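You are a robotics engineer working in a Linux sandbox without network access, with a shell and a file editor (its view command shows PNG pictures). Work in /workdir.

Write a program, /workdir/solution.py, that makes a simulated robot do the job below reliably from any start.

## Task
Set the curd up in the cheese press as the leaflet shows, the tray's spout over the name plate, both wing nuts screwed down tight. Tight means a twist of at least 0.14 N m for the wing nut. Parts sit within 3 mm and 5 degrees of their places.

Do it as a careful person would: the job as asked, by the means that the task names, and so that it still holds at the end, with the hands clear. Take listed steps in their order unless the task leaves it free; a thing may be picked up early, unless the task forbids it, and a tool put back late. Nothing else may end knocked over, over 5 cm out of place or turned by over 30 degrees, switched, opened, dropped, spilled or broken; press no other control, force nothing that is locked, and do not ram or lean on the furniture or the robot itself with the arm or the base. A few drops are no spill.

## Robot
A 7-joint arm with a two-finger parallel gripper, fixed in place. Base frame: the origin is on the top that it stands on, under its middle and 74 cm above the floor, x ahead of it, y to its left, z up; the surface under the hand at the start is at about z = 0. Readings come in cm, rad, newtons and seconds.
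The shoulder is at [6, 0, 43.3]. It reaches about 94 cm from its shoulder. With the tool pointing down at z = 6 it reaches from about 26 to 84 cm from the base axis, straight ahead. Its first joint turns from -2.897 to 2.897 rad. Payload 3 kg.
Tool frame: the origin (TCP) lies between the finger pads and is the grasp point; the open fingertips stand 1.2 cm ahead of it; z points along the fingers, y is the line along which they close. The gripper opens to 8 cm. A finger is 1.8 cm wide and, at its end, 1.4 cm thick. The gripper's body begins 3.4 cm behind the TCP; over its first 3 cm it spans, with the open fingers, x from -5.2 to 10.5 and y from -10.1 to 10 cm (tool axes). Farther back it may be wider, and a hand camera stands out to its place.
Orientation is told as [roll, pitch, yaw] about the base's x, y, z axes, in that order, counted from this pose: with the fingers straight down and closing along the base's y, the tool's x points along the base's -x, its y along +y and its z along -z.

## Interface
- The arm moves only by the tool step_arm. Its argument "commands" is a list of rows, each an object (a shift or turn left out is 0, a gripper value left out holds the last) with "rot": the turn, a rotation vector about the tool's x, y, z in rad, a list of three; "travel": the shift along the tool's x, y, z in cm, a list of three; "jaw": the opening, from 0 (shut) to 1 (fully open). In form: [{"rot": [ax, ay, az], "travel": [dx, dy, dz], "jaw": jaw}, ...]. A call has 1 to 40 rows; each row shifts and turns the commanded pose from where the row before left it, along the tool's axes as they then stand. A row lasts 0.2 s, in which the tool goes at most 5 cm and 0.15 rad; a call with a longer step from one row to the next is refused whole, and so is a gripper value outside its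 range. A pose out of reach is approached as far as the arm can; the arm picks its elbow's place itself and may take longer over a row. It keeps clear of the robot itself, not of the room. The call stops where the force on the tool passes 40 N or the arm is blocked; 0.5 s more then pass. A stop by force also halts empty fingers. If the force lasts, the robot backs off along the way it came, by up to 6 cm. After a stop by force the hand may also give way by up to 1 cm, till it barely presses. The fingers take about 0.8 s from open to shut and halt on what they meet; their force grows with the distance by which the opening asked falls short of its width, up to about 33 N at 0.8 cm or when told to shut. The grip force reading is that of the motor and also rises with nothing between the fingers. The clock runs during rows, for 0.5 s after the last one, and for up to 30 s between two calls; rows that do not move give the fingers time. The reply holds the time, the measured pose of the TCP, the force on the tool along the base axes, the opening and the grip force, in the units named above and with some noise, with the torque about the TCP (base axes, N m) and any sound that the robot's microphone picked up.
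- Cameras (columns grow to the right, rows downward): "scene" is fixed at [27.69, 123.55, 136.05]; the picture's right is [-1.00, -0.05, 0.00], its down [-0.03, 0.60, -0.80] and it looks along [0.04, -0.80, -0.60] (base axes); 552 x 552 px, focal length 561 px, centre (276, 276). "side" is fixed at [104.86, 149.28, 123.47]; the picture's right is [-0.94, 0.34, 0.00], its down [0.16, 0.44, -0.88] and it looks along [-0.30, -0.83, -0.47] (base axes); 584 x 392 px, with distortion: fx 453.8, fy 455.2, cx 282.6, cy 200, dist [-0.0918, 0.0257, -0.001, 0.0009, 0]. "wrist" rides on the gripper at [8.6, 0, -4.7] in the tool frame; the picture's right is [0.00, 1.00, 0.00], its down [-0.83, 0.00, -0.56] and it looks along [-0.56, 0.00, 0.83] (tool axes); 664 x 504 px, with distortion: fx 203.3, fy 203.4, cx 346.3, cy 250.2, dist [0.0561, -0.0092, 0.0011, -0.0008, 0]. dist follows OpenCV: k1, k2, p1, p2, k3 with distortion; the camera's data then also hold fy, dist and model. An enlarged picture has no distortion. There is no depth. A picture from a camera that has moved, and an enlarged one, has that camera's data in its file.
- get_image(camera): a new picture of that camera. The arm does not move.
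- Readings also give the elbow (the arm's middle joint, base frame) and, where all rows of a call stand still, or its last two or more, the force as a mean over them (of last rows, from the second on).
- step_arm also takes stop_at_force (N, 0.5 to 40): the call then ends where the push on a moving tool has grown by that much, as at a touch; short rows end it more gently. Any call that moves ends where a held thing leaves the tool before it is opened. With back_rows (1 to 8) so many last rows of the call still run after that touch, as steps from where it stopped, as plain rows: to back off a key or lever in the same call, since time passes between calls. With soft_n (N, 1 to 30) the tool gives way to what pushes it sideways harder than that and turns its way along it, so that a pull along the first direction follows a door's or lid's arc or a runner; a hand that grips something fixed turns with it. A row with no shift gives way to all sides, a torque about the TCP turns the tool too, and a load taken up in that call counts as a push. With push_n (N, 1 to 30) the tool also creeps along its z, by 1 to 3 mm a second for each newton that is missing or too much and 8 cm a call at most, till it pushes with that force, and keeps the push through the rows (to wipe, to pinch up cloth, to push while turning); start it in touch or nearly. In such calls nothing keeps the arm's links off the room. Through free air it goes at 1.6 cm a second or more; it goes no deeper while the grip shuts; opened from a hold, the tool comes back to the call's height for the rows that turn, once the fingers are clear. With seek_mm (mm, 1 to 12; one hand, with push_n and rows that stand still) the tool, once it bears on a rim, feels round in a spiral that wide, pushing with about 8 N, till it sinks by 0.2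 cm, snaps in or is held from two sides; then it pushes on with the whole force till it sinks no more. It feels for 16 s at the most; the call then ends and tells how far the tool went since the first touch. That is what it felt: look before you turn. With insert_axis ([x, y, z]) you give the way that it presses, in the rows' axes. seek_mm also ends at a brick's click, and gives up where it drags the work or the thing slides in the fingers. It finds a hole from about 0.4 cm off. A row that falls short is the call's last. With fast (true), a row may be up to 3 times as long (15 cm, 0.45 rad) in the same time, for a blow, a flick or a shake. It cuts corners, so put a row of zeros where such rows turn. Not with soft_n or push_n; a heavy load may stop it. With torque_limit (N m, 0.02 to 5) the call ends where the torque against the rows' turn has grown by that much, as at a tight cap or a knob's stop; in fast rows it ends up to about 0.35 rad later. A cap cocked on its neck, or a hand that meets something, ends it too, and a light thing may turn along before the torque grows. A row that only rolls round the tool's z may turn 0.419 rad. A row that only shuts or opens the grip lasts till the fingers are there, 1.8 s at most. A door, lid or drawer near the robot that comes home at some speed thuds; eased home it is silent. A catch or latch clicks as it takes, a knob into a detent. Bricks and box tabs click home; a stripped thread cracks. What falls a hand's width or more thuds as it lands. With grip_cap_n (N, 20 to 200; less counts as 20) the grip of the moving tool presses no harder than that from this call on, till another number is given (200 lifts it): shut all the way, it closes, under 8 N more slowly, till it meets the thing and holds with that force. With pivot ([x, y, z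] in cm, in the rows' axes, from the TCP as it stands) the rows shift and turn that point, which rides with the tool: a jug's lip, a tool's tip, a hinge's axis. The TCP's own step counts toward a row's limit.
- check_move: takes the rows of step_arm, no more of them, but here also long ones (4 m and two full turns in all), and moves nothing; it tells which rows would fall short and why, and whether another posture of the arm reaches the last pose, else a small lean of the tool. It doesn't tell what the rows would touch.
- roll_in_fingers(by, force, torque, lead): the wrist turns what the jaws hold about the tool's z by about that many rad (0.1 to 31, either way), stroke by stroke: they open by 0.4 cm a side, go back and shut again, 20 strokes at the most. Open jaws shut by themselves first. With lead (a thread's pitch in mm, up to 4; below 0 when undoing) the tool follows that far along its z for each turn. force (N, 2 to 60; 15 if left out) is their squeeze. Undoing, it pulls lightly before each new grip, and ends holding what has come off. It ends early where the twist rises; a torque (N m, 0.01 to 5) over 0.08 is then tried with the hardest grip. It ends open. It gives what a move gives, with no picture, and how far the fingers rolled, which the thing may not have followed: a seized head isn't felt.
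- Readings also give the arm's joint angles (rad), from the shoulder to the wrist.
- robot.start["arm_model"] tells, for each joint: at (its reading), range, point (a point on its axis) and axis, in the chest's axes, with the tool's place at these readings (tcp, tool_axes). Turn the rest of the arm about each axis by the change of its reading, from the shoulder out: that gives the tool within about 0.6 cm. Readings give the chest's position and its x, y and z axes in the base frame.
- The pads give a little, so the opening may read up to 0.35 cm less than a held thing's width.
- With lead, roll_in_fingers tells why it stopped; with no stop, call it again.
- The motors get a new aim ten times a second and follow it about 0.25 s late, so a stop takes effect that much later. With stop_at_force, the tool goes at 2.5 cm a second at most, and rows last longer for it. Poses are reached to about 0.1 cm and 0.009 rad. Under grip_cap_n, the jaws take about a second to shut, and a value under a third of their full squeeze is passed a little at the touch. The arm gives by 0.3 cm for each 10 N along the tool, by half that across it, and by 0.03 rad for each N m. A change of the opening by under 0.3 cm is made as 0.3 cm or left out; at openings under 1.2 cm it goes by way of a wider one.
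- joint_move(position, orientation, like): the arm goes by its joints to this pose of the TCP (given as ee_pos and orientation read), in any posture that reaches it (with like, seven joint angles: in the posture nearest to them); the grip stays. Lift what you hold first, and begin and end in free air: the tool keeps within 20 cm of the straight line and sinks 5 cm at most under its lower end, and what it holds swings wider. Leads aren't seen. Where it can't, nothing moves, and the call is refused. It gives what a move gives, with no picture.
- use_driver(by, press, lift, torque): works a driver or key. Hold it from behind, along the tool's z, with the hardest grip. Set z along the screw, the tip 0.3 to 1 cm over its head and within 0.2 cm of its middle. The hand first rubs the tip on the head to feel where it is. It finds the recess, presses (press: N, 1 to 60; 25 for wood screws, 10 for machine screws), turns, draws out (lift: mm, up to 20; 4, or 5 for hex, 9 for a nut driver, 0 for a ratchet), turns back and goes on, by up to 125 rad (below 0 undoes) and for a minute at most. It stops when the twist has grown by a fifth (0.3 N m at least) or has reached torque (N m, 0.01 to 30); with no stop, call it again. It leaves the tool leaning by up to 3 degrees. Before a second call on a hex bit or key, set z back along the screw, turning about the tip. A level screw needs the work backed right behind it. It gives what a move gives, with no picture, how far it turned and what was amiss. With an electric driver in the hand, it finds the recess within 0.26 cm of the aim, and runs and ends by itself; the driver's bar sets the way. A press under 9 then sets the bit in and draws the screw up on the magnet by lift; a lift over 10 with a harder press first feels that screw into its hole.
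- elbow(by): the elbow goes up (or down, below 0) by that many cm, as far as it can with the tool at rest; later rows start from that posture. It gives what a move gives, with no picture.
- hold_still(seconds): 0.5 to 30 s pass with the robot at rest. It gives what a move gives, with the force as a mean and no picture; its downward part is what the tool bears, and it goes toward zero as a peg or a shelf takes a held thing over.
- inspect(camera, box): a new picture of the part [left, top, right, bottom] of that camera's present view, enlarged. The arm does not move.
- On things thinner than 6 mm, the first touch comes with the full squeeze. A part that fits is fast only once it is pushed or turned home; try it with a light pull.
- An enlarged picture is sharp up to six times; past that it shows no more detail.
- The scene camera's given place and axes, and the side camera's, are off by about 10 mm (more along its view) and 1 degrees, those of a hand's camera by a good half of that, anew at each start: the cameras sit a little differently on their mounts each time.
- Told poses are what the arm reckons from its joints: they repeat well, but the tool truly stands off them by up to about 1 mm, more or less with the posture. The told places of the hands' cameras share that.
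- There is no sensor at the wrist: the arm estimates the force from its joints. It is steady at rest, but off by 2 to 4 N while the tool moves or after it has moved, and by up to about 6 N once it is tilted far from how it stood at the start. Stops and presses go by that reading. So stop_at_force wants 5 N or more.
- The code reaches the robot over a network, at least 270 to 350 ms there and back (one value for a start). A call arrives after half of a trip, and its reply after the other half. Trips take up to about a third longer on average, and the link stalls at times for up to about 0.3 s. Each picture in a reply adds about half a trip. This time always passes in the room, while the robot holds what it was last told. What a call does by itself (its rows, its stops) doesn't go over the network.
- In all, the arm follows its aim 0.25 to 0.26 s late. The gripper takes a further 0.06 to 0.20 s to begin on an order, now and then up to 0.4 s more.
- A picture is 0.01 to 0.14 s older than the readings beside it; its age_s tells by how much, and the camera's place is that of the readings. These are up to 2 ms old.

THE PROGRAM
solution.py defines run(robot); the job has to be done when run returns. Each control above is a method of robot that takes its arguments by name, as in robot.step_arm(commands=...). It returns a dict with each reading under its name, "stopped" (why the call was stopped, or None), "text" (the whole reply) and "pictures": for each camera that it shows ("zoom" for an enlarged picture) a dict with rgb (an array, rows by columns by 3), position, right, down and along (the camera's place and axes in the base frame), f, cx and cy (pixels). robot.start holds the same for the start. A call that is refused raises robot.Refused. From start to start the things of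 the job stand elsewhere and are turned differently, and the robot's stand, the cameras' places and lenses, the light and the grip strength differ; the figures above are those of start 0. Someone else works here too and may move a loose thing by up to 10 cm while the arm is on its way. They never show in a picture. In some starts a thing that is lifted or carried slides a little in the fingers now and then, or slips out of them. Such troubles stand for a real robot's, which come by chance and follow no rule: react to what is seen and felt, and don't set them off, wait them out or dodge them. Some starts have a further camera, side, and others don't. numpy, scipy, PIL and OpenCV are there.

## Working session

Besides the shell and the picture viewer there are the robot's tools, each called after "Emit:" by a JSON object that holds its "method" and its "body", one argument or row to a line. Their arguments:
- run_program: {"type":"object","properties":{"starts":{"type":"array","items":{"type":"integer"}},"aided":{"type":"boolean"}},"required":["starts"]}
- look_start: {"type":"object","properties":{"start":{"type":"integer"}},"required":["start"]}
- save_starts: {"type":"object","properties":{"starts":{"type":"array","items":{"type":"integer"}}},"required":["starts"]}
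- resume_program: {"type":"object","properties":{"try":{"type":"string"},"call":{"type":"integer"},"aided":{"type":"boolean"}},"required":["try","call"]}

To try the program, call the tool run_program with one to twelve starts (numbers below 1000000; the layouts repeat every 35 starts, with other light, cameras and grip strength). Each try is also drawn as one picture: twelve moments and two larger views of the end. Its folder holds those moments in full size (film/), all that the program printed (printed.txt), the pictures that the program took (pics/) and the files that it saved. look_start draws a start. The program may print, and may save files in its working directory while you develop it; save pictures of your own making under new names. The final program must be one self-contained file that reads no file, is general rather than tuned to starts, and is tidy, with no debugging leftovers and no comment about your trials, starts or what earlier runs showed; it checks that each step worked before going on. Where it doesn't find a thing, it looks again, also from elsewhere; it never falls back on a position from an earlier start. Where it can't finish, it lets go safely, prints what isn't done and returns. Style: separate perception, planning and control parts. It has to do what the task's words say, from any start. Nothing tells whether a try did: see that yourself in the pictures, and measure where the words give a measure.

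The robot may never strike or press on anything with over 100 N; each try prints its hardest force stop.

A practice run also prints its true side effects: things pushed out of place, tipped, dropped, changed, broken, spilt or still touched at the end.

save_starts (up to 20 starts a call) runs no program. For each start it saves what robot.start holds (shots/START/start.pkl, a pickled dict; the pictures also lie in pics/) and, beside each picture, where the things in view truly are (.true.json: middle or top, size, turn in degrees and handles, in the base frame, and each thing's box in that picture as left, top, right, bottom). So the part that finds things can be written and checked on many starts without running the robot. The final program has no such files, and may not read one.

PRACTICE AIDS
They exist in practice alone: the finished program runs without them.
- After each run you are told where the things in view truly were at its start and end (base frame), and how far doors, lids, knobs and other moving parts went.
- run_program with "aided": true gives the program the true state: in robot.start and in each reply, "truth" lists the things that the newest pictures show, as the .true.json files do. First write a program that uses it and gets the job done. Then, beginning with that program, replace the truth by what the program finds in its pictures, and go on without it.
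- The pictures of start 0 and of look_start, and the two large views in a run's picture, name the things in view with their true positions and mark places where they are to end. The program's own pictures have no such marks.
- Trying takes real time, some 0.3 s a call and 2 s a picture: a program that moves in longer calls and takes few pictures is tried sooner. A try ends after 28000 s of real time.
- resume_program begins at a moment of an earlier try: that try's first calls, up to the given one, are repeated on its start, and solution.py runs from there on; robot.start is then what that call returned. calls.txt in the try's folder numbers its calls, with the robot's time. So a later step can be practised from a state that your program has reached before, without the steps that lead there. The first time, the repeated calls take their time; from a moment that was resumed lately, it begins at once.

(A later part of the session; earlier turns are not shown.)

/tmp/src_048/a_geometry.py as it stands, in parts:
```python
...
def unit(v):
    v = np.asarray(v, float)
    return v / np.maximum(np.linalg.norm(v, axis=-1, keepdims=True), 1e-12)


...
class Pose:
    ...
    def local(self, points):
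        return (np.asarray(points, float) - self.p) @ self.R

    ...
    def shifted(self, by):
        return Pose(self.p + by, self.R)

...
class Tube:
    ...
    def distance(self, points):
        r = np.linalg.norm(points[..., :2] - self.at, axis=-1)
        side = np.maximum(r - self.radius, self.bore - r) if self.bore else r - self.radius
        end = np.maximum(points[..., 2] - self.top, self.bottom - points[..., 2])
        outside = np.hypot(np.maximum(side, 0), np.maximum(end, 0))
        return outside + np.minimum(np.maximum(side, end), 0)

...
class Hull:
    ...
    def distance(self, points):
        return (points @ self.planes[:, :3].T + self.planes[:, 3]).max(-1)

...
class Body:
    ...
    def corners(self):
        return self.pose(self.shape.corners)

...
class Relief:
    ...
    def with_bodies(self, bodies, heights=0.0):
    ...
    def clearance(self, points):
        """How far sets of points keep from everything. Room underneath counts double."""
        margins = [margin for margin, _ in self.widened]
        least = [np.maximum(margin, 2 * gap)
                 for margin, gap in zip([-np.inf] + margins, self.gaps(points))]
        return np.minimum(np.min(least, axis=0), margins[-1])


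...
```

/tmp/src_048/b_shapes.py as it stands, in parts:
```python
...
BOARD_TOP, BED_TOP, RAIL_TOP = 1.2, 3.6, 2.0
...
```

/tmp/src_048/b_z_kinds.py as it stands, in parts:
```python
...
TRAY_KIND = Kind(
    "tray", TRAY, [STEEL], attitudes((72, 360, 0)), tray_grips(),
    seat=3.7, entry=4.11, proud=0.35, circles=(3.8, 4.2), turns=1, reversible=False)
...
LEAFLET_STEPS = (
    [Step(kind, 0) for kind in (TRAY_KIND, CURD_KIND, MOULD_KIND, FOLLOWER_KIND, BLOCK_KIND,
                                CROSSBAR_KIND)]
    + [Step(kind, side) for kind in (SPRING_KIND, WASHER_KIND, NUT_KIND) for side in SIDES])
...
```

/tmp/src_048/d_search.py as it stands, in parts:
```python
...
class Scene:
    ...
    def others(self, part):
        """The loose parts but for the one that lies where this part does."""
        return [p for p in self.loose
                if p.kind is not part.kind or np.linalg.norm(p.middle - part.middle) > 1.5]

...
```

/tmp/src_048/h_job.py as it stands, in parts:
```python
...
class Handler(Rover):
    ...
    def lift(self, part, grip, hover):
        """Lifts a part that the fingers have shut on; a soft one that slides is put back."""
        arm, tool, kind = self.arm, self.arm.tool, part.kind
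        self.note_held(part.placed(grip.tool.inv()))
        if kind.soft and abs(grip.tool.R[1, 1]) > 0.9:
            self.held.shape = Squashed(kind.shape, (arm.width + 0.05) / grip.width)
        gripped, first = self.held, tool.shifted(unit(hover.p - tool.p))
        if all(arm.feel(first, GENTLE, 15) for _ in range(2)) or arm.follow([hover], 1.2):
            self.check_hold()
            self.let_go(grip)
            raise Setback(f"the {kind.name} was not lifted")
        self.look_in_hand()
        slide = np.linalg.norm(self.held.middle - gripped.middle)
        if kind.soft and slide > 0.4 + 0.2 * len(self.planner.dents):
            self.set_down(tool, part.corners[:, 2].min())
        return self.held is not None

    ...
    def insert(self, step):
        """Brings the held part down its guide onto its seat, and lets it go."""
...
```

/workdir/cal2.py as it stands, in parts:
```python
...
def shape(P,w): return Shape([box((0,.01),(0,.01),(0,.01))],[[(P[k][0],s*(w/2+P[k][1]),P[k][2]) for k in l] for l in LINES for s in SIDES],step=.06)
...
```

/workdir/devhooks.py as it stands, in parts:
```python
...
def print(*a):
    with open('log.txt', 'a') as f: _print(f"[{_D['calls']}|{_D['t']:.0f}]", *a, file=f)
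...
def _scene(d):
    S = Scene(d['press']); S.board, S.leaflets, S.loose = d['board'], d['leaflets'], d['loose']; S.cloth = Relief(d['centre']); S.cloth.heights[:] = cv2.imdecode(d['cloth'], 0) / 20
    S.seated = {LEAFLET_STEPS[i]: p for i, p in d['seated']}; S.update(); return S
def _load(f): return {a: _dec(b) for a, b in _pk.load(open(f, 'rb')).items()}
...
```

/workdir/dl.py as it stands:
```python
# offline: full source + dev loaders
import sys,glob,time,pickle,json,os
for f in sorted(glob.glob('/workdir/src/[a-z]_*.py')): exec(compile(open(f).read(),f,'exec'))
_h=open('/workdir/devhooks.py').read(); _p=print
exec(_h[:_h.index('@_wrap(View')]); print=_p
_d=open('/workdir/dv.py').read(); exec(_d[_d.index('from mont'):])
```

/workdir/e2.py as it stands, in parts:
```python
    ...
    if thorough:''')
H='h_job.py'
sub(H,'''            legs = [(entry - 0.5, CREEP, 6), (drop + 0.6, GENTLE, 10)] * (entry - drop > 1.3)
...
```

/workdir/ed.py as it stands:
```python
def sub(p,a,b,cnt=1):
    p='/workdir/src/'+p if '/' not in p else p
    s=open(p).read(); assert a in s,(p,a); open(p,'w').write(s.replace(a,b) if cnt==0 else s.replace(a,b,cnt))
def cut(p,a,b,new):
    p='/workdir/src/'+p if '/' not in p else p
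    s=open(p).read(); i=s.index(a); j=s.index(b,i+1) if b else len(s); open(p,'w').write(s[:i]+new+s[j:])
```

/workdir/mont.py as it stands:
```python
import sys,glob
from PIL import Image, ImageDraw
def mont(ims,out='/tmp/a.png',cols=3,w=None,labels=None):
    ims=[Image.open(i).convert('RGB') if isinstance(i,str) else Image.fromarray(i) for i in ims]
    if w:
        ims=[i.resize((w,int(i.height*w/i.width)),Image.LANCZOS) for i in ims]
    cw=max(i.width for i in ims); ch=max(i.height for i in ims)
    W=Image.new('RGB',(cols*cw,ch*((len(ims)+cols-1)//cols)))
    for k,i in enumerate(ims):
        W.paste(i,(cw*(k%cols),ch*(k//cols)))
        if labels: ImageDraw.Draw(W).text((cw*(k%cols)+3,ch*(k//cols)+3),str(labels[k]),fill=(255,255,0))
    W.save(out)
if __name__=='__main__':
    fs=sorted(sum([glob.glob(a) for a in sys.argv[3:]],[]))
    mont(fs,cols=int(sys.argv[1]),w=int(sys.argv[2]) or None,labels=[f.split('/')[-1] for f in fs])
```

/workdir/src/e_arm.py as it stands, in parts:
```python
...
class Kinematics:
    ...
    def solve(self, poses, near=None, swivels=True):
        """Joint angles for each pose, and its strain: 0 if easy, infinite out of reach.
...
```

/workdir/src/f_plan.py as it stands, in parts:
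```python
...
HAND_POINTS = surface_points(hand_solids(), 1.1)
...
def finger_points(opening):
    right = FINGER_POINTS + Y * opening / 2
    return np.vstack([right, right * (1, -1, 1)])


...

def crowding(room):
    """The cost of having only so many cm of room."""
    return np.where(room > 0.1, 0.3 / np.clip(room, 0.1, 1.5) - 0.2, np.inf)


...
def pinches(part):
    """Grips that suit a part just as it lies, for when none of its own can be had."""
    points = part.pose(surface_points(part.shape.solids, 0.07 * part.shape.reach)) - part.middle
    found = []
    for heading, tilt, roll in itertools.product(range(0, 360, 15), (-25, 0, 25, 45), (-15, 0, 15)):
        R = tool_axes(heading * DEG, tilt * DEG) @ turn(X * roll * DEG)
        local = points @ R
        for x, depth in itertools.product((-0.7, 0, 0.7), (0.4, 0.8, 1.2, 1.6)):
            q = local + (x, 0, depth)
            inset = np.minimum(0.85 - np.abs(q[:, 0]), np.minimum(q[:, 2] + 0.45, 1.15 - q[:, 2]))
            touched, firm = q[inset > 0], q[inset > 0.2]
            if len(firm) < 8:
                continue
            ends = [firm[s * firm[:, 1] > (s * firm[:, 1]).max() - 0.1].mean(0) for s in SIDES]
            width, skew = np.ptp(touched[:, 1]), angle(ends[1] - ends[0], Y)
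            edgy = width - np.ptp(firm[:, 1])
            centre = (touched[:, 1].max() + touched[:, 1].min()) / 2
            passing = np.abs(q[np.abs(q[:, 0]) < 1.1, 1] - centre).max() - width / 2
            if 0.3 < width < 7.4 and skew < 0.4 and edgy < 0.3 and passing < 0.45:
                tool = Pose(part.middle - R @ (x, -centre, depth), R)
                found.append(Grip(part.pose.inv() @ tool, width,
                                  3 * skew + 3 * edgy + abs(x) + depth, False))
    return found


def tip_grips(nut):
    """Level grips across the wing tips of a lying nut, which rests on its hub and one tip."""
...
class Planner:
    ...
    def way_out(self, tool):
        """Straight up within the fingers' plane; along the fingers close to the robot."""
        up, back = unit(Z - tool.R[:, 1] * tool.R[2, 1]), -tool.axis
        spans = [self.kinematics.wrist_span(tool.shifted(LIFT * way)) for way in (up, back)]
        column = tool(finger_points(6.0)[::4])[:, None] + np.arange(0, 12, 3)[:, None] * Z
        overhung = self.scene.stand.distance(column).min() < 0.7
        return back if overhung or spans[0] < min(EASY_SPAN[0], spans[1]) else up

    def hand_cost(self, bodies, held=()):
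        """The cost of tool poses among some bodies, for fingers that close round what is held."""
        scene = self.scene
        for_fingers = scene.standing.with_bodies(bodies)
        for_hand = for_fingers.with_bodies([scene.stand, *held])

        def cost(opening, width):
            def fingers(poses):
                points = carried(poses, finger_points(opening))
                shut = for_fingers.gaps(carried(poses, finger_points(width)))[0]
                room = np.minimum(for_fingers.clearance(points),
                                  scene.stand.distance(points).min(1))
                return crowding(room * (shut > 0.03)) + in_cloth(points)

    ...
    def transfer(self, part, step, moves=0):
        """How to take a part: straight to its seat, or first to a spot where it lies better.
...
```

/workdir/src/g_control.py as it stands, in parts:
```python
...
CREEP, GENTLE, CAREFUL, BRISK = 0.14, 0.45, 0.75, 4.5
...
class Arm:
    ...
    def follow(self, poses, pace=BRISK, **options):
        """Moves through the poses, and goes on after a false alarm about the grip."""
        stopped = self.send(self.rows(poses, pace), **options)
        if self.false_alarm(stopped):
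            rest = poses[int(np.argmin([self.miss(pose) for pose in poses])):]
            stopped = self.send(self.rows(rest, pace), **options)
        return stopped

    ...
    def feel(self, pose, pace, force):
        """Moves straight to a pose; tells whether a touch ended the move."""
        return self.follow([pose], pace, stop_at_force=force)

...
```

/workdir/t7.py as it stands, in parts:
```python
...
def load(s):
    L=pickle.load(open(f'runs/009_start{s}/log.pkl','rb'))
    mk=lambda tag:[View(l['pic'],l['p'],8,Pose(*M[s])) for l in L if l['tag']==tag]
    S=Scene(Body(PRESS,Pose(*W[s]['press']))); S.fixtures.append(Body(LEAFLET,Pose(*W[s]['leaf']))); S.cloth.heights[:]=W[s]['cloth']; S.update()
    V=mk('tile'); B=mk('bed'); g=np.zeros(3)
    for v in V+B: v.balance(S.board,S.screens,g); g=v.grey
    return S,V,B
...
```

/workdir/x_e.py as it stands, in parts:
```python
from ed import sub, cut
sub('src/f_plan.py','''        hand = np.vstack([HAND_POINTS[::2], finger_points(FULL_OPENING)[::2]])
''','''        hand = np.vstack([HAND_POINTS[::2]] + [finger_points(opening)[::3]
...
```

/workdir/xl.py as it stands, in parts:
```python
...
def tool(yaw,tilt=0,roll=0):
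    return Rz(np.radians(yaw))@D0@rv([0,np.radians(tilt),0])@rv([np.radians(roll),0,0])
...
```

```bash
cd /workdir; cat src/b_shapes.py; grep -n "class Relief" -A75 src/*.py | cut -d- -f3- | head -120; OMP_NUM_THREADS=1 python3 t29.py 050_start26 exam_531
```

```text
# ======================================================================================
# The shapes of the things. A part's origin is the middle of its underside, z its axis.
# The press's origin is on the table under its middle, x toward a post, the name plate
# at -y.
# ======================================================================================

SIDES = (-1, 1)
BOARD_TOP, BED_TOP, RAIL_TOP = 1.2, 3.6, 2.0
POST_X, POST_RADIUS, POST_TOP, THREAD_FOOT = 8.5, 0.395, 18.3, 15.4
THREAD_PITCH = 0.125


def round_part(radius, height, bore=0.0, mouth=0.0, step=0.1):
    rings = [(r, z, 0, 0) for r in (radius, mouth) if r for z in (0, height)]
    return Shape([Tube(radius, 0, height, bore)], rings=rings,
                 walls=[(radius, 0, height, 0, 0)], step=step)


def tray_shapes():
    """The whole tray, and the tray as its spout alone shows it."""
    out, inner, high, gap, lip, end, low, floor = 5.0, 4.72, 2.18, 0.79, 1.1, 7.4, 1.7, 0.45
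    solids = [box((-out, out), (-out, out), (0, floor)), box((-out, out), (inner, out), (0, high)),
              Tube(4.2, 0, 0.78, 3.85), box((-lip, lip), (-end, -out), (0, floor))]
    spout, walls = [((-gap, -end, floor), (gap, -end, floor))], []
    for s in SIDES:
        solids += [box((s * inner, s * out), (-out, out), (0, high)),
                   box((s * gap, s * out), (-out, -inner), (0, high)),
                   box((s * gap, s * lip), (-end, -out), (0, low))]
        spout += [((s * w, -out, z), (s * w, -end, z))
                  for w, z in ((gap, low), (lip, low), (gap, floor))]
        for w in (out, inner):
            walls += [((0, w, high), (s * w, w, high)), ((s * w, w, high), (s * w, -w, high)),
                      ((s * w, -w, high), (s * gap, -w, high))]
    rings = [(3.76, 0.64, 0, 0), (3.92, 0.8, 0, 0), (4.24, 0.8, 0, 0)]
    return Shape(solids, walls + spout, rings, step=0.25), Shape(solids, spout, step=0.12)


def crossbar_shape():
    half, high, boss = 1.2, 1.4, 1.4
    solids = [box((-7.6, 7.6), (-half, half), (0.05, high - 0.05))]
    solids += [Tube(boss, 0, high, 0.46, (s * POST_X, 0)) for s in SIDES]
    lines = [((-7.6, s * half, z), (7.6, s * half, z)) for s in SIDES for z in (0.07, high - 0.07)]
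    rings = [(r, z, s * POST_X, 0) for s in SIDES for r in (boss, 0.54) for z in (0, high)]
    return Shape(solids, lines, rings, [(boss, 0, high, s * POST_X, 0) for s in SIDES])


def wing_nut_shape():
    radius, high, half = 0.825, 1.2, 0.178
    wing = [(0.7, 0.2), (1.5, 0.5), (2.1, 1.4), (2.0, 2.1), (1.3, 2.1), (0.7, 1.25)]
    solids, lines = [Tube(radius, 0, high, 0.42)], []
    for s in SIDES:
        solids.append(Hull([(s * x, t * half, z) for x, z in wing for t in SIDES]))
        lines += [((s * a[0], t * half, a[1]), (s * b[0], t * half, b[1]))
                  for a, b in zip(wing, wing[1:]) for t in SIDES]
        lines += [((s * x, -half, z), (s * x, half, z)) for x, z in wing[1:5]]
    rings = [(r, z, 0, 0) for r in (radius, 0.48) for z in (0, high)]
    return Shape(solids, lines, rings, [(radius, 0, high, 0, 0)], step=0.08)


def press_shape():
    out, inner, rim = 5.7, 5.07, 4.11
    solids = [box((-11, 11), (-6.5, 6.5), (BOARD_TOP, BED_TOP - 0.1))]
    for s in SIDES:
        solids += [box((-out, out), (s * inner, s * out), (BED_TOP - 0.1, rim - 0.1)),
                   box((s * inner, s * out), (-out, out), (BED_TOP - 0.1, rim - 0.1)),
                   Tube(POST_RADIUS, BED_TOP, POST_TOP - 0.1, at=(s * POST_X, 0)),
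                   Tube(0.95, BED_TOP, BED_TOP + 0.8, at=(s * POST_X, 0))]
    lines = (rectangle(out, out, rim) + rectangle(5.27, 5.27, rim) + rectangle(out, out, BED_TOP)
             + rectangle(inner, inner, BED_TOP) + rectangle(10.92, 6.42, BED_TOP - 0.08))
    walls = [(POST_RADIUS, BED_TOP + 1.2, POST_TOP - 0.2, s * POST_X, 0) for s in SIDES]
    rings = [(POST_RADIUS, THREAD_FOOT, s * POST_X, 0) for s in SIDES]
    return Shape(solids, lines, rings, walls, step=0.3)


def post_tips(xs):
    return Shape([Tube(POST_RADIUS, -9, -0.13, at=(x, 0)) for x in xs],
                 rings=[(r, z, x, 0) for x in xs
                        for r, z in ((0.29, 0), (POST_RADIUS, THREAD_FOOT - POST_TOP))],
                 walls=[(POST_RADIUS, -1.3, -0.2, x, 0) for x in xs], step=0.05)


def board_shape():
    solids = [box((-34, 34), (-18, 14), (0, BOARD_TOP)),
              box((14.5, 26.5), (0, 2), (BOARD_TOP, RAIL_TOP))]
    solids += [Tube(0.36, BOARD_TOP, 2.5, at=(x, 9)) for x in (16, 22)]
    corners = [(-33.95, -17.95), (33.95, -17.95), (33.95, 13.95), (-33.95, 13.95)]
    return Shape(solids, loop([(x, y, BOARD_TOP) for x, y in corners]), step=1.0)


def leaflet_shape():
    """A card that leans back from its foot, the middle of which is the origin."""
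    face = [(-21, 0, 0), (21, 0, 0), (21, 9.6, 26.5), (-21, 9.6, 26.5)]
    return Shape([Hull(face + [(-21, 19.3, 0), (21, 19.3, 0)])], loop(face), step=1.0)


TRAY, SPOUT = tray_shapes()
CURD = Shape([Tube(2.9, 0.3, 4.5), Tube(2.6, 0, 4.8)], walls=[(2.9, 0.3, 4.5, 0, 0)],
             rings=[(2.9, 0.3, 0, 0), (2.9, 4.5, 0, 0), (2.59, 4.8, 0, 0)], play=0.25)
MOULD = round_part(3.695, 6.6, bore=3.22, mouth=3.35, step=0.25)
FOLLOWER = Shape([Tube(3.08, 0.17, 1.0), Tube(2.9, 0, 1.0), Tube(0.8, 1.0, 3.1)],
                 rings=[(3.08, 0.17, 0, 0), (3.08, 1.0, 0, 0), (0.8, 1.0, 0, 0), (0.6, 3.2, 0, 0)],
                 walls=[(3.08, 0.17, 1.0, 0, 0), (0.8, 1.0, 3.0, 0, 0)], step=0.15)
BLOCK = round_part(1.895, 2.8, bore=0.86, mouth=0.93)
CROSSBAR = crossbar_shape()
SPRING = Shape([Tube(0.79, 0.1, 2.7), Tube(0.68, 0, 2.8)], walls=[(0.79, 0.2, 2.6, 0, 0)],
               rings=[(0.79, 0.07, 0, 0), (0.79, 2.73, 0, 0)], step=0.08, coil=True)
WASHER = round_part(1.2, 0.5, bore=0.44, mouth=0.53, step=0.08)
WING_NUT = wing_nut_shape()
PRESS = press_shape()
POST_TIP, POST_PAIR = post_tips([0]), post_tips([-POST_X, POST_X])
BOARD = board_shape()
LEAFLET = leaflet_shape()
KEPT_FREE = Shape([Tube(9, 0, 2)])
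ROBOT_STAND = Shape([box((-30, 14.7), (-13.1, 21.7), (6.4, 10)), Tube(8.5, 10, 50, at=(6, 0))])

FINGERTIP_Z, FULL_OPENING, PAD_MIDDLE = 1.2, 8.0, (0.0, 0.0, 0.35)


def finger_solids(opening):
    solids = []
    for s in SIDES:
        y = s * opening / 2
        pad = [(x, y + s * d, z) for d in (0, 1.4) for w, z in ((0.89, -0.47), (0.89, 0.95),
                                                                 (0.65, FINGERTIP_Z))
               for x in (-w, w)]
        shank = [(x, y + s * d, z) for w, ds, z in ((0.89, (0.8, 1.4), -0.45),
                                                    (1.05, (1.9, 2.6), -2.3))
                 for x in (-w, w) for d in ds]
        root = box((-1.05, 1.05), (y + s * 1.2, y + s * 2.6), (-3.5, -2.3))
        solids += [Hull(pad), Hull(shank), root]
    return solids


def hand_solids():
    lens = Pose([8.85, 0, -6.35], turn(Y * -34 * DEG))
    return [Hull([(x, y, z) for w, z in ((1.9, -3.4), (2.4, -10.5))
                  for x in (-w, w) for y in (-10.2, 10.2)]
                 + [(x, y, -10.5) for x in (-3.1, 3.1) for y in (-7, 7)]),
            box((-5.25, -2.0), (-1.75, 1.75), (-8.1, -4.4)),
            Hull(lens(list(itertools.product((-1.25, 1.25), repeat=3)))),
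            Hull([(x, y, z + d) for x, z in ((2.5, -10), (8, -7))
                  for y in (-0.6, 0.6) for d in (-0.7, 0.7)]),
            Tube(3.3, -10.5, -8.8), Tube(4.6, -27, -10.3),
            box((-3.1, 3.1), (-10, 10), (-15.5, -10.3))]


@functools.lru_cache(maxsize=None)
def hand_shape(opening):
    return Shape(finger_solids(opening) + hand_solids()[:2])


def open_fingers_shape(sides):
    """The edges that the hand's camera sees of the fully open fingers."""
    edges = [((0.849, 0.963, -0.38), (0.839, 0.968, 0.95)),
             ((0.8, 0.823, -0.489), (-0.9, 0.821, -0.49)),
             ((0.847, 1.461, -0.39), (0.832, 1.457, 0.95)),
             ((0.695, 0.15, 1.178), (0.72, 1.25, 1.174)),
             ((-0.935, 0.1, -0.434), (-0.941, 0.72, -0.447)),
             ((0.826, 0.1, -0.439), (0.834, 0.75, -0.447)),
             ((-0.951, 0.855, -0.565), (-1.056, 1.574, -1.809)),
             ((0.848, 1.566, -0.444), (1.004, 2.231, -1.683)),
             ((0.865, 0.851, -0.56), (0.953, 1.588, -1.807))]
    cores = [box((-0.7, 0.7), (s * 4.1, s * 5.3), (-0.3, 1.0)) for s in sides]
    lines = [(np.array(edge) + 4 * Y) * (1, s, 1) for edge in edges for s in sides]
    return Shape(cores, lines, step=0.06)
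src/a_geometry.py:304:class Relief:
    """How high things stand over the table, as a grid round a centre."""

    CELL, HALF = 0.125, (480, 420)

    def __init__(self, centre):
        self.centre = centre
        self.heights = np.zeros((2 * self.HALF[0], 2 * self.HALF[1]), np.float32)

    def with_bodies(self, bodies, heights=0.0):
        relief = Relief(self.centre)
        np.maximum(self.heights, heights, out=relief.heights)
        for body in bodies:
            for solid in body.shape.solids:
                corners = body.pose(solid.corners)
                cells = self.cells(corners)
                low, high = np.maximum(cells.min(0) - 1, 0), cells.max(0) + 2
                window = relief.heights[low[0]:high[0], low[1]:high[1]]
                above = self.places(np.argwhere(np.ones(window.shape)) + low, 60.0)
                down = np.tile(-body.pose.R[2], (len(above), 1))
                top = 60.0 - solid.entry(body.pose.local(above), down, 0.0)
                np.maximum(window, top.reshape(window.shape), out=window)
        return relief

    def cells(self, points):
        cells = self.centre.local(points)[..., :2] / self.CELL + self.HALF
        return np.clip(cells, 0, np.array(self.heights.shape) - 1).astype(np.int32)

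    def places(self, cells, z):
        local = (cells + 0.5 - self.HALF) * self.CELL
        return self.centre(np.concatenate([local, np.full_like(local[..., :1], z)], -1))

    def under(self, points):
        cells = self.cells(points)
        return self.heights[cells[..., 0], cells[..., 1]]

    def landing(self, origin, ray, over):
        """Where a downward ray first comes within over of the top."""
        points = origin + np.arange(4, 150, 0.2)[:, None] * ray
        return points[np.argmax(points[:, 2] - over <= self.under(points))]

    def widened(self):
        """(margin, heights) with everything grown sideways by rising margins."""
        levels, heights = [(0.0, self.heights)], self.heights
        for step in range(1, 13):
            kernel = cv2.MORPH_RECT if step % 2 else cv2.MORPH_CROSS
            heights = cv2.dilate(heights, cv2.getStructuringElement(kernel, (3, 3)))
            if step in (1, 2, 4, 7, 12):
                levels.append((step * self.CELL, heights))
        return levels

    def gaps(self, points):
        """For sets of points, the least height over each widened top."""
        index = self.cells(points) @ np.array([self.heights.shape[1], 1], np.int32)
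        return [(points[..., 2] - heights.take(index)).min(-1) for _, heights in self.widened]

    def headroom(self, points):
        """For sets of points, the least height over everything that is near them."""
        cells = self.cells(points)
        return (points[..., 2] - self.widened[-1][1][cells[..., 0], cells[..., 1]]).min(-1)

    def clearance(self, points):
        """How far sets of points keep from everything. Room underneath counts double."""
        margins = [margin for margin, _ in self.widened]
        least = [np.maximum(margin, 2 * gap)
                 for margin, gap in zip([-np.inf] + margins, self.gaps(points))]
        return np.minimum(np.min(least, axis=0), margins[-1])


def around(place, radius):
    return place + radius * np.vstack([np.eye(3), -np.eye(3)])


def padded(body, margin):
    """The body's corners, moved out from its middle by a margin."""
cpu 1.7563778939999999 7.984821558919981 False
pick [48.67 12.56  3.65] [ 0.43 -0.22 -0.88] [-0.45  0.78 -0.42] (array([[ 0.99,  0.92, -0.4 ,  2.5 ,  0.4 , -0.44,  1.38]]), array([2.76])) span 37.94483681776543 hover [47.92 12.01  7.54] 34.876418461904905
[47.58 13.9  20.04] [ 0.27  0.19  0.01  2.5   0.39  0.63 -2.42] [ 1.5 25.1 17.6]
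[47.92 12.01 20.04] [ 0.75  0.39 -0.07  2.47  1.72 -0.44 -0.1 ] [ 1.5 18.5 20.2]
[47.92 12.01 10.04] [ 1.    0.69 -0.37  2.61  0.65 -0.39  1.08] [ 1.5 17.4 14.4]
[47.92 12.01  7.54] [ 1.04  0.79 -0.45  2.6   0.41 -0.41  1.34] [ 0.9 17.4 12.6]
```

```bash
cd /workdir; grep -nE "^ *(53[0-9]|54[0-9]) " runs/050_start26/log.txt | cut -c1-220 | head -40; cat > t31.py <<'E'
exec(open('dl.py').read())
run,name=sys.argv[1:3]
d=_load(f'runs/{run}/{name}.pkl'); S=_scene(d); K=Kinematics(pickle.load(open(f'runs/{run}/start.pkl','rb'))); pl=Planner(K,S)
part=d['part']; step=[s for s in LEAFLET_STEPS if s.kind is part.kind and s not in S.seated][0]
print('part in bed',S.press.pose.local(part.pose.p),part.pose.axis, 'wings',S.press.pose.R.T@part.pose.R[:,0])
t=time.process_time(); r=pl.transfer(part,step); print('cpu',time.process_time()-t, r.cost, r.to_seat)
if r:
  g=r.pick.grip; T=r.pick.tool; out=pl.way_out(T)
  print('tool in bed',S.press.pose.local(T.p),S.press.pose.R.T@T.R[:,2],S.press.pose.R.T@T.R[:,1],'out',S.press.pose.R.T@out,'width',g.width,g.opening)
  tray=[p for p in S.stack if p.kind is TRAY_KIND]
  for s in np.arange(0,5,0.5):
    P=part.pose(part.shape.skin)+s*out; F=T(finger_points(g.width))+s*out; O=T(finger_points(g.opening))+s*out
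    print(s,[round(float(min(b.distance(Q).min() for b in [S.press,*S.stack])),2) for Q in (P,F,O)])
E
OMP_NUM_THREADS=1 python3 t31.py 050_start26 exam_531;  OMP_NUM_THREADS=1 python3 t31.py 050_start26 exam_492
```

```text
part in bed [-1.95 -7.75  1.18] [0. 0. 1.] wings [-1.    0.01 -0.  ]
cpu 1.622563984 7.984821558919981 False
tool in bed [-1.83 -8.47  3.66] [-0.14  0.46 -0.88] [-0.96  0.15  0.23] out [ 0.23 -0.04  0.97] width 4.158168957565293 5.4581689575652925
0.0 [0.42, 0.31, 0.32]
0.5 [0.17, 0.4, 0.49]
1.0 [0.18, 0.16, 0.25]
1.5 [-0.12, 0.17, 0.26]
2.0 [-0.07, 0.19, 0.28]
2.5 [-0.13, 0.21, 0.37]
3.0 [-0.11, 0.24, 0.41]
3.5 [-0.1, 0.39, 0.52]
4.0 [-0.12, 0.72, 0.74]
4.5 [0.16, 1.02, 1.03]
part in bed [ -2.17 -10.21   2.  ] [ 0.7  -0.71 -0.  ] wings [-0.96  0.01 -0.29]
cpu 2.349858141 4.851238210752797 False
tool in bed [-2.04 -9.73  2.57] [ 0.    0.71 -0.71] [ 1. -0.  0.] out [-0. -0.  1.] width 3.8829244768544298 5.18292447685443
0.0 [0.95, 1.17, 1.17]
0.5 [0.69, 0.98, 0.98]
1.0 [0.69, 0.98, 0.98]
1.5 [0.69, 0.98, 0.98]
2.0 [0.69, 0.98, 0.98]
2.5 [0.69, 0.98, 0.98]
3.0 [0.69, 0.98, 0.98]
3.5 [0.69, 0.98, 0.98]
4.0 [0.81, 0.98, 0.98]
4.5 [1.31, 1.28, 1.28]
```

```bash
cd /workdir; grep -E "Setback|SOUND|BAD|SURVEY|close|STOP" runs/050_start26/log.txt | cut -c1-200 | tail -32; echo; grep -E "Setback|SOUND|BAD|SURVEY|close|REFUSED" runs/050_start160/log.txt | cut -c1-200 | tail -60; ls runs/050_start160 | grep exam
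```

```text
[283|580]      STOP row 2: it sank and bears again, or is held from two sides [59.5, 11.23, 15.69] [2.3, 0.1, 0.3]
[318|636]      STOP row 7: F [47.49, -0.77, 20.51] [2.7, -1.0, 0.3]
[319|637]      STOP row 2: F [47.5, -0.77, 20.51] [2.4, -0.5, 0.2]
[320|645]      STOP row 2: it sank and bears again, or is held from two sides [47.46, -0.76, 15.77] [1.6, 0.3, -1.2]
[354|705]      STOP row 9: F [59.32, 11.33, 18.9] [0.7, 0.1, -1.5]
[355|707]      STOP row 6: F [59.33, 11.33, 18.38] [2.9, -1.4, -2.2]
[431|852]      STOP row 6: F [59.57, 11.15, 19.85] [2.8, -0.8, -3.8]
[433|857]      STOP row 2: F [59.17, 11.22, 19.82] [-2.1, -0.8, 0.3]
[500|998]   close False 3.88 0.0 28.9 
[502|1002] Setback with the wing nut: the fingers did not close on the wing nut as they should
[525|1040] SURVEY ['win[-2. -8.]']
[584|1157]      STOP row 7: F [47.3, -0.74, 19.62] [0.8, -2.6, 0.0]
[586|1163]      STOP row 5: F [47.36, -0.63, 19.57] [2.9, 1.9, -1.2]
[662|1340]      STOP row 15: the torque grew by the amount asked [47.37, -0.69, 19.37] [1.7, 1.2, -2.0]
[663|1346]      STOP row 15: the torque grew by the amount asked [47.41, -0.67, 19.34] [3.8, -1.3, -0.6]
[664|1348]      STOP row 5: the torque grew by the amount asked [47.42, -0.7, 19.32] [3.2, -1.0, -1.9]
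[665|1349]      STOP row 5: the torque grew by the amount asked [47.42, -0.68, 19.31] [2.0, 1.1, -0.7]
[681|1384]      STOP row 24: the held thing left the tool [59.41, 11.3, 19.53] [1.9, 0.1, -2.2]
[682|1391]      STOP row 16: the torque grew by the amount asked [59.37, 11.31, 19.49] [1.8, -0.4, -2.2]
[687|1405]      STOP row 13: the torque grew by the amount asked [59.42, 11.31, 19.37] [1.8, 1.1, -1.9]
[688|1407]      STOP row 3: the torque grew by the amount asked [59.41, 11.32, 19.35] [4.1, 0.8, -1.5]
[689|1409]      STOP row 5: the torque grew by the amount asked [59.45, 11.27, 19.32] [3.8, -1.5, -2.6]
[690|1419]      STOP row 30: the torque grew by the amount asked [59.42, 11.31, 19.28] [2.6, -0.7, -2.0]
[693|1427]      STOP row 11: the held thing left the tool [59.46, 11.28, 19.29] [2.8, 0.2, -1.5]
[695|1441]      STOP row 34: the torque grew by the amount asked [59.41, 11.29, 19.21] [0.9, 0.8, -1.1]
[697|1444]      STOP row 4: the torque grew by the amount asked [59.43, 11.29, 19.22] [2.4, -0.7, -2.1]
[700|1452]      STOP row 12: the held thing left the tool [59.44, 11.29, 19.21] [1.6, 0.3, -1.3]
[703|1456]      STOP row 2: the torque grew by the amount asked [59.44, 11.29, 19.21] [2.2, -1.8, -2.4]
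[706|1460]      STOP row 2: the torque grew by the amount asked [59.43, 11.29, 19.21] [2.1, 1.1, -2.4]
[708|1462]      STOP row 2: the torque grew by the amount asked [59.43, 11.3, 19.21] [3.1, -1.7, -2.4]
[712|1467]      STOP row 2: the torque grew by the amount asked [59.42, 11.3, 19.21] [2.6, -1.7, -1.2]
[713|1469]      STOP row 2: the torque grew by the amount asked [59.42, 11.3, 19.21] [2.2, -0.4, 0.8]

[23|40] SURVEY ['tra[-20.   7.]', 'cur[-19.  -8.]', 'mou[-17. -19.]', 'fol[-36. -18.]', 'blo[32. 11.]', 'cro[  0. -14.]', 'spr[12. 11.]', 'spr[17. 11.]', 'was[17.  1.]', 'was[24.  1.]', 'win[26. -8.]'
[71|140] Setback with the curd: the curd has gone from under the hand
[91|173] SURVEY ['cur[-26.  -7.]', 'mou[-17. -19.]', 'fol[-36. -18.]', 'blo[32. 11.]', 'cro[ -0. -14.]', 'spr[12. 11.]', 'spr[17. 11.]', 'was[24.  1.]', 'was[17.  1.]', 'win[26. -8.]', 'win[ -3. -19.]
[109|222]   close False 5.8 5.14 2.5 first (5.12, 0.1) mean 2.0
[125|247]   close True 5.8 5.03 4.5 first (5.03, 4.9) mean 4.5
[436|869]      REFUSED joint_move it found no way there; nothing moved [39.   4.1 17.8] [-0.53  0.24  0.13  2.91 -1.15 -0.12 -0.95] [-0.39  0.29  0.09  2.66 -1.99 -0.31 -0.02]
[441|877]      REFUSED joint_move it found no way there; nothing moved [48.   9.1 23. ] [-0.16  0.21  0.06  2.53 -2.14 -0.23 -0.07] [ 0.04  0.08 -0.01  2.68 -1.38  0.03 -1.13]
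[580|1149] Setback with the wing nut: no way to take it was found
[605|1202] SURVEY ['win[ -3. -18.]']
[613|1220] Setback with the wing nut: no way to take it was found
[638|1279] SURVEY ['win[ -3. -19.]']
[646|1299] Setback with the wing nut: no way to take it was found
[674|1364] SURVEY ['win[ -3. -18.]']
[682|1387] Setback with the wing nut: no way to take it was found
[707|1443] SURVEY ['win[ -3. -19.]']
[715|1461] Setback with the wing nut: no way to take it was found
[740|1510] SURVEY ['win[ -3. -18.]']
[748|1528] Setback with the wing nut: no way to take it was found
[776|1590] SURVEY ['win[ -3. -18.]']
[851|1760]      REFUSED joint_move it found no way there; nothing moved [22.  44.8 13.5] [ 1.59  0.59 -0.03  2.24 -1.23  1.11 -0.34] [ 1.26  0.69  0.04  1.87 -0.2   1.31 -3.27]
exam_152.pkl
exam_187.pkl
exam_219.pkl
exam_246.pkl
exam_272.pkl
exam_309.pkl
exam_31.pkl
exam_346.pkl
exam_386.pkl
exam_420.pkl
exam_465.pkl
exam_496.pkl
exam_580.pkl
exam_613.pkl
exam_646.pkl
exam_67.pkl
exam_682.pkl
exam_715.pkl
exam_748.pkl
exam_784.pkl
exam_811.pkl
exam_837.pkl
exam_865.pkl
exam_95.pkl
ov_0031_1_exam.jpg
ov_0067_5_exam.jpg
ov_0095_6_exam.jpg
ov_0152_0_exam.jpg
ov_0187_4_exam.jpg
ov_0219_9_exam.jpg
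ov_0246_4_exam.jpg
ov_0272_7_exam.jpg
ov_0309_4_exam.jpg
ov_0346_9_exam.jpg
ov_0386_4_exam.jpg
ov_0420_9_exam.jpg
ov_0465_4_exam.jpg
ov_0496_7_exam.jpg
ov_0580_4_exam.jpg
ov_0613_6_exam.jpg
ov_0646_8_exam.jpg
ov_0682_0_exam.jpg
ov_0715_2_exam.jpg
ov_0748_4_exam.jpg
ov_0784_6_exam.jpg
ov_0811_9_exam.jpg
ov_0837_2_exam.jpg
ov_0865_5_exam.jpg
```

```bash
cd /workdir; cat > t32.py <<'E'
exec(open('dl.py').read())
run=sys.argv[1]
for name in sys.argv[2:]:
  d=_load(f'runs/{run}/{name}.pkl'); S=_scene(d); K=Kinematics(pickle.load(open(f'runs/{run}/start.pkl','rb'))); pl=Planner(K,S)
  part=d['part']; step=[s for s in LEAFLET_STEPS if s.kind is part.kind and s not in S.seated][0]
  t=time.process_time(); r=pl.transfer(part,step)
  print(name,part.pose.p,part.pose.axis,part.pose.R[:,0],'low',part.corners[:,2].min().round(2),'cpu',round(time.process_time()-t,1), r.cost, r.to_seat)
  if r: print('    ',r.pick.cost,r.pick.tool.p,r.pick.tool.axis,r.pick.tool.R[:,1],K.solve([r.pick.tool]))
E
OMP_NUM_THREADS=1 python3 t32.py 050_start160 exam_580 exam_613 exam_646 exam_682 exam_715 exam_748 exam_784 exam_811; python3 mont.py 3 520 runs/050_start160/ov_0580_4_exam.jpg runs/050_start160/ov_0748_4_exam.jpg runs/050_start160/ov_0784_6_exam.jpg
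```

```text
exam_580 [14.49 19.2   0.73] [ 0.9  -0.16  0.4 ] [0.15 0.99 0.06] low -0.02 cpu 1.7 inf True
exam_613 [14.47 19.22  0.72] [ 0.9  -0.16  0.4 ] [0.15 0.99 0.06] low -0.04 cpu 1.6 inf True
exam_646 [14.5  19.23  0.74] [ 0.9  -0.17  0.4 ] [0.15 0.99 0.07] low -0.02 cpu 1.6 inf True
exam_682 [14.45 19.24  0.68] [ 0.91 -0.16  0.39] [0.16 0.99 0.03] low -0.08 cpu 1.6 inf True
exam_715 [14.47 19.22  0.72] [ 0.9  -0.16  0.4 ] [0.15 0.99 0.05] low -0.04 cpu 1.6 inf True
exam_748 [14.49 19.24  0.73] [ 0.9  -0.16  0.4 ] [0.15 0.99 0.06] low -0.03 cpu 1.6 inf True
exam_784 [14.51 19.25  0.76] [ 0.9  -0.16  0.4 ] [0.15 0.99 0.06] low 0.01 cpu 1.8 4.766219316171021 False
     4.700745628648776 [16.13 19.01  2.64] [-0.42  0.   -0.91] [-0.  1. -0.] (array([[ 0.82,  0.65,  0.23,  2.71,  1.44,  0.23, -0.45]]), array([0.53]))
exam_811 [20.1  45.12  2.41] [ 0.13  0.8  -0.58] [-0.98  0.19  0.04] low 0.96 cpu 1.4 1.8671127783838108 False
     1.6621944585031232 [20.21 45.97  2.6 ] [-0.  0. -1.] [ 0.97 -0.26  0.  ] (array([[ 1.26,  0.75,  0.01,  2.3 , -0.04,  0.09, -3.15]]), array([0.02]))
```

View /tmp/a.png

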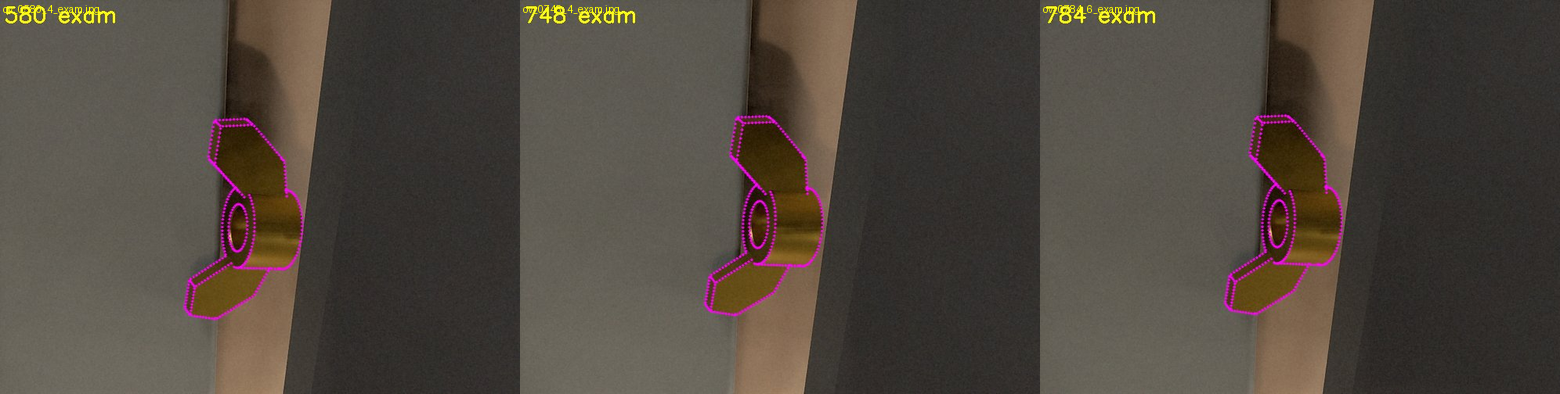

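```bash
cd /workdir; cat > /tmp/e1.py <<'E'
import sys; sys.path.insert(0,'/workdir')
from ed import *
sub('f_plan.py',"for x, depth in itertools.product((-0.7, 0, 0.7), (0.4, 0.8, 1.2, 1.6)):",
"for x, depth in itertools.product(np.linspace(-0.8, 0.8, 5), np.linspace(0.4, 1.9, 11)):")
sub('f_plan.py','''    def hand_cost(self, bodies, held=()):''','''    def drawing_out(self, part, way):
        """The shift that takes a part on the board from under the spout before it goes its way."""
        scene = self.scene
        trays = [body for body in scene.stack if body.kind is TRAY_KIND]
        if trays and part.corners[:, 2].min() < RAIL_TOP:
            passed = part.pose(part.shape.skin)[:, None] + np.linspace(0, 1, 12)[:, None] * way
            for shift in -np.arange(0, 3.1, 0.5)[:, None] * scene.press.pose.R[:, 1]:
                if trays[0].distance(passed + shift).min() > 0.4:
                    return shift
        return np.zeros(3)

    def hand_cost(self, bodies, held=()):''')
sub('f_plan.py','''                room = np.minimum(for_fingers.clearance(points),
                                  scene.stand.distance(points).min(1))
''','''                ups = np.array([[upward(pose)] for pose in poses])
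                room = np.min([for_fingers.clearance(points + rise * ups) for rise in (0, 1.5, 3)]
                              + [scene.stand.distance(points).min(1)], axis=0)
''')
sub('f_plan.py','''        """Straight up within the fingers' plane; along the fingers close to the robot."""
        up, back = unit(Z - tool.R[:, 1] * tool.R[2, 1]), -tool.axis
''','''        """Upward as a rule; along the fingers close to the robot."""
        up, back = upward(tool), -tool.axis
''')
sub('f_plan.py','''def crowding(room):''','''def upward(tool):
    """The steepest way up within the plane of the finger pads."""
    return unit(Z - tool.R[:, 1] * tool.R[2, 1])


def crowding(room):''')
sub('h_job.py','''        gripped, first = self.held, tool.shifted(unit(hover.p - tool.p))
        if all(arm.feel(first, GENTLE, 15) for _ in range(2)) or arm.follow([hover], 1.2):
''','''        gripped, way = self.held, hover.p - tool.p
        aside = self.planner.drawing_out(part, way)
        if aside.any():
            arm.follow([tool.shifted(0.1 * Z), tool.shifted(0.1 * Z + aside)], GENTLE)
        if (all(arm.feel(tool.shifted(aside + unit(way)), GENTLE, 15) for _ in range(2))
                or arm.follow([hover.shifted(aside)], 1.2)):
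''')
E
python3 /tmp/e1.py; OMP_NUM_THREADS=1 python3 t32.py 050_start160 exam_580 exam_613 exam_646 exam_682 exam_715 exam_748 exam_784 exam_811; cat >> t31.py <<'E'
  print('aside',pl.drawing_out(part,4*out))
E
OMP_NUM_THREADS=1 python3 t31.py 050_start26 exam_531;  OMP_NUM_THREADS=1 python3 t31.py 050_start26 exam_492 | tail -1
```

```text
exam_580 [14.49 19.2   0.73] [ 0.9  -0.16  0.4 ] [0.15 0.99 0.06] low -0.02 cpu 5.5 inf True
exam_613 [14.47 19.22  0.72] [ 0.9  -0.16  0.4 ] [0.15 0.99 0.06] low -0.04 cpu 5.5 inf True
exam_646 [14.5  19.23  0.74] [ 0.9  -0.17  0.4 ] [0.15 0.99 0.07] low -0.02 cpu 5.4 inf True
exam_682 [14.45 19.24  0.68] [ 0.91 -0.16  0.39] [0.16 0.99 0.03] low -0.08 cpu 5.5 inf True
exam_715 [14.47 19.22  0.72] [ 0.9  -0.16  0.4 ] [0.15 0.99 0.05] low -0.04 cpu 5.5 inf True
exam_748 [14.49 19.24  0.73] [ 0.9  -0.16  0.4 ] [0.15 0.99 0.06] low -0.03 cpu 5.7 7.364737879700988 False
     7.29988071313285 [15.63 19.    2.5 ] [-0.42  0.   -0.91] [-0.  1.  0.] (array([[ 0.8 ,  0.66,  0.26,  2.71,  1.47,  0.21, -0.47]]), array([0.66]))
exam_784 [14.51 19.25  0.76] [ 0.9  -0.16  0.4 ] [0.15 0.99 0.06] low 0.01 cpu 5.9 4.766219316171021 False
     4.700745628648776 [16.13 19.01  2.64] [-0.42  0.   -0.91] [-0.  1. -0.] (array([[ 0.82,  0.65,  0.23,  2.71,  1.44,  0.23, -0.45]]), array([0.53]))
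exam_811 [20.1  45.12  2.41] [ 0.13  0.8  -0.58] [-0.98  0.19  0.04] low 0.96 cpu 5.0 2.138504005957498 False
     1.9643705619274 [20.21 45.97  2.65] [-0.  0. -1.] [-0.97  0.26 -0.  ] (array([[ 1.26,  0.75,  0.01,  2.3 , -0.04,  0.09, -0.  ]]), array([0.02]))
part in bed [-1.95 -7.75  1.18] [0. 0. 1.] wings [-1.    0.01 -0.  ]
cpu 5.215906696 4.514610600990494 False
tool in bed [-1.95 -8.95  2.87] [ 0.    0.71 -0.71] [ 1. -0.  0.] out [-0. -0.  1.] width 4.201078297376653 5.501078297376653
0.0 [0.42, 0.62, 0.62]
0.5 [0.15, 0.37, 0.37]
1.0 [0.15, 0.21, 0.21]
1.5 [0.1, 0.21, 0.21]
2.0 [0.1, 0.21, 0.21]
2.5 [0.1, 0.21, 0.21]
3.0 [0.1, 0.21, 0.21]
3.5 [0.1, 0.58, 0.58]
4.0 [0.1, 0.67, 0.67]
4.5 [0.28, 1.03, 1.03]
aside [-0.71  0.7   0.  ]
aside [-0.  0.  0.]
```

```bash
cd /workdir; cat > t33.py <<'E'
exec(open('dl.py').read())
run=sys.argv[1]
for name in sys.argv[2:]:
  d=_load(f'runs/{run}/{name}.pkl'); S=_scene(d); K=Kinematics(pickle.load(open(f'runs/{run}/start.pkl','rb'))); pl=Planner(K,S)
  part=d['part']
  print(name,'corners z',np.sort(part.corners[:,2])[-6:], 'in board',S.board.pose.local(part.pose.p))
  rel=S.standing.with_bodies(S.others(part)); relh=rel.with_bodies([S.stand,part])
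  for label,G in (('pinch',pinches(part)),('tips',tip_grips(part))):
    rows=[]
    for g in G:
        T=part.pose@g.tool; pts=T(finger_points(g.opening))
        rows.append((rel.clearance(pts),S.stand.distance(pts).min(),relh.clearance(T(HAND_POINTS)),g.cost,g.width,*T.p,*T.axis,T.R[2,1]))
    rows=np.array(rows); print(label,len(rows))
    if len(rows):
      ok=rows[:,0]>0.1; print(' fingers ok',ok.sum(),'hand ok',(rows[:,2]>0.24).sum(),'both',(ok&(rows[:,2]>0.24)).sum())
      print(rows[np.argsort(-np.minimum(rows[:,0]-0.1,rows[:,2]-0.24))][:8].round(2))
E
OMP_NUM_THREADS=1 python3 t33.py 050_start160 exam_580 exam_784
```

```text
exam_580 corners z [1.84 1.85 1.89 1.93 1.96 1.97] in board [ -2.75 -19.42   0.75]
pinch 5164
 fingers ok 232 hand ok 17 both 0
[[ 0.08  1.44  0.88  1.92  4.16 16.12 18.97  2.6  -0.42 -0.   -0.91  0.  ]
 [ 0.    1.13  0.5   2.02  4.16 15.5  18.97  2.23 -0.42 -0.   -0.91  0.  ]
 [ 0.    1.15  0.5   2.36  4.16 15.63 18.97  2.5  -0.42 -0.   -0.91  0.  ]
 [ 0.36  1.65  0.04  2.33  3.21 15.45 18.94  2.25 -0.46 -0.57 -0.68 -0.18]
 [ 0.    1.1   0.02  1.8   4.16 15.37 18.97  1.96 -0.42 -0.   -0.91  0.  ]
 [ 0.37  1.53  0.    3.76  1.46 15.84 20.69  2.38 -0.11 -0.47 -0.88 -0.23]
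 [-0.14  1.09  0.5   2.14  4.16 15.56 18.97  2.37 -0.42 -0.   -0.91  0.  ]
 [-0.17  1.13  0.25  1.94  4.16 15.44 18.97  2.09 -0.42 -0.   -0.91  0.  ]]
tips 76
 fingers ok 0 hand ok 2 both 0
[[-2.04  1.77  0.25  0.    4.21 16.03 18.93  1.52 -0.63  0.11 -0.77  0.  ]
 [-2.26  1.82  0.25  0.    4.21 16.03 18.93  1.41 -0.63  0.11 -0.77  0.  ]
 [-2.04  2.04 -3.58  0.    4.21 16.03 18.93  1.49 -0.7   0.12 -0.71  0.  ]
 [-2.26  2.04 -3.8   0.    4.21 16.03 18.93  1.38 -0.7   0.12 -0.71  0.  ]
 [-2.04  2.18 -8.02  0.    4.21 16.03 18.93  1.47 -0.75  0.13 -0.64  0.  ]
 [-2.26  2.29 -8.24  0.    4.21 16.03 18.93  1.36 -0.75  0.13 -0.64  0.  ]
 [-2.04  1.49 -9.2   0.    4.21 15.99 18.93  1.53 -0.56  0.1  -0.82  0.  ]
 [-2.04  1.24 -9.34  0.    4.21 15.95 18.94  1.54 -0.42  0.07 -0.91  0.  ]]
exam_784 corners z [1.88 1.89 1.92 1.96 1.99 2.  ] in board [ -2.76 -19.43   0.79]
pinch 5208
 fingers ok 289 hand ok 19 both 2
[[ 0.15  1.45  0.88  1.93  4.16 16.13 19.01  2.64 -0.42  0.   -0.91 -0.  ]
 [ 0.12  1.12  0.5   2.36  4.16 15.64 19.01  2.54 -0.42  0.   -0.91 -0.  ]
 [ 0.    1.14  0.5   2.03  4.16 15.52 19.01  2.26 -0.42  0.   -0.91 -0.  ]
 [ 0.43  1.62  0.11  2.53  3.2  15.46 18.99  2.28 -0.46 -0.57 -0.68 -0.18]
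 [ 0.    1.11  0.07  1.8   4.16 15.39 19.01  1.99 -0.42  0.   -0.91 -0.  ]
 [-0.08  1.1   0.5   2.14  4.16 15.58 19.01  2.4  -0.42  0.   -0.91 -0.  ]
 [-0.1   1.09  0.25  1.94  4.16 15.45 19.01  2.13 -0.42  0.   -0.91 -0.  ]
 [-0.12  1.39  0.88  1.54  4.16 16.07 19.01  2.5  -0.42  0.   -0.91 -0.  ]]
tips 76
 fingers ok 0 hand ok 2 both 0
[[-1.98  1.77  0.25  0.    4.21 16.05 18.97  1.55 -0.63  0.11 -0.77 -0.  ]
 [-2.2   1.79  0.25  0.    4.21 16.05 18.97  1.44 -0.63  0.11 -0.77 -0.  ]
 [-1.98  2.   -3.57  0.    4.21 16.05 18.97  1.52 -0.7   0.13 -0.71 -0.  ]
 [-2.2   2.04 -3.79  0.    4.21 16.05 18.97  1.41 -0.7   0.13 -0.71 -0.  ]
 [-1.98  2.15 -8.01  0.    4.21 16.05 18.97  1.5  -0.75  0.14 -0.64 -0.  ]
 [-2.2   2.26 -8.23  0.    4.21 16.05 18.97  1.39 -0.75  0.14 -0.64 -0.  ]
 [-1.98  1.49 -9.17  0.    4.21 16.01 18.98  1.57 -0.56  0.1  -0.82 -0.  ]
 [-1.98  1.21 -9.3   0.    4.21 15.97 18.98  1.57 -0.42  0.07 -0.91 -0.  ]]
```

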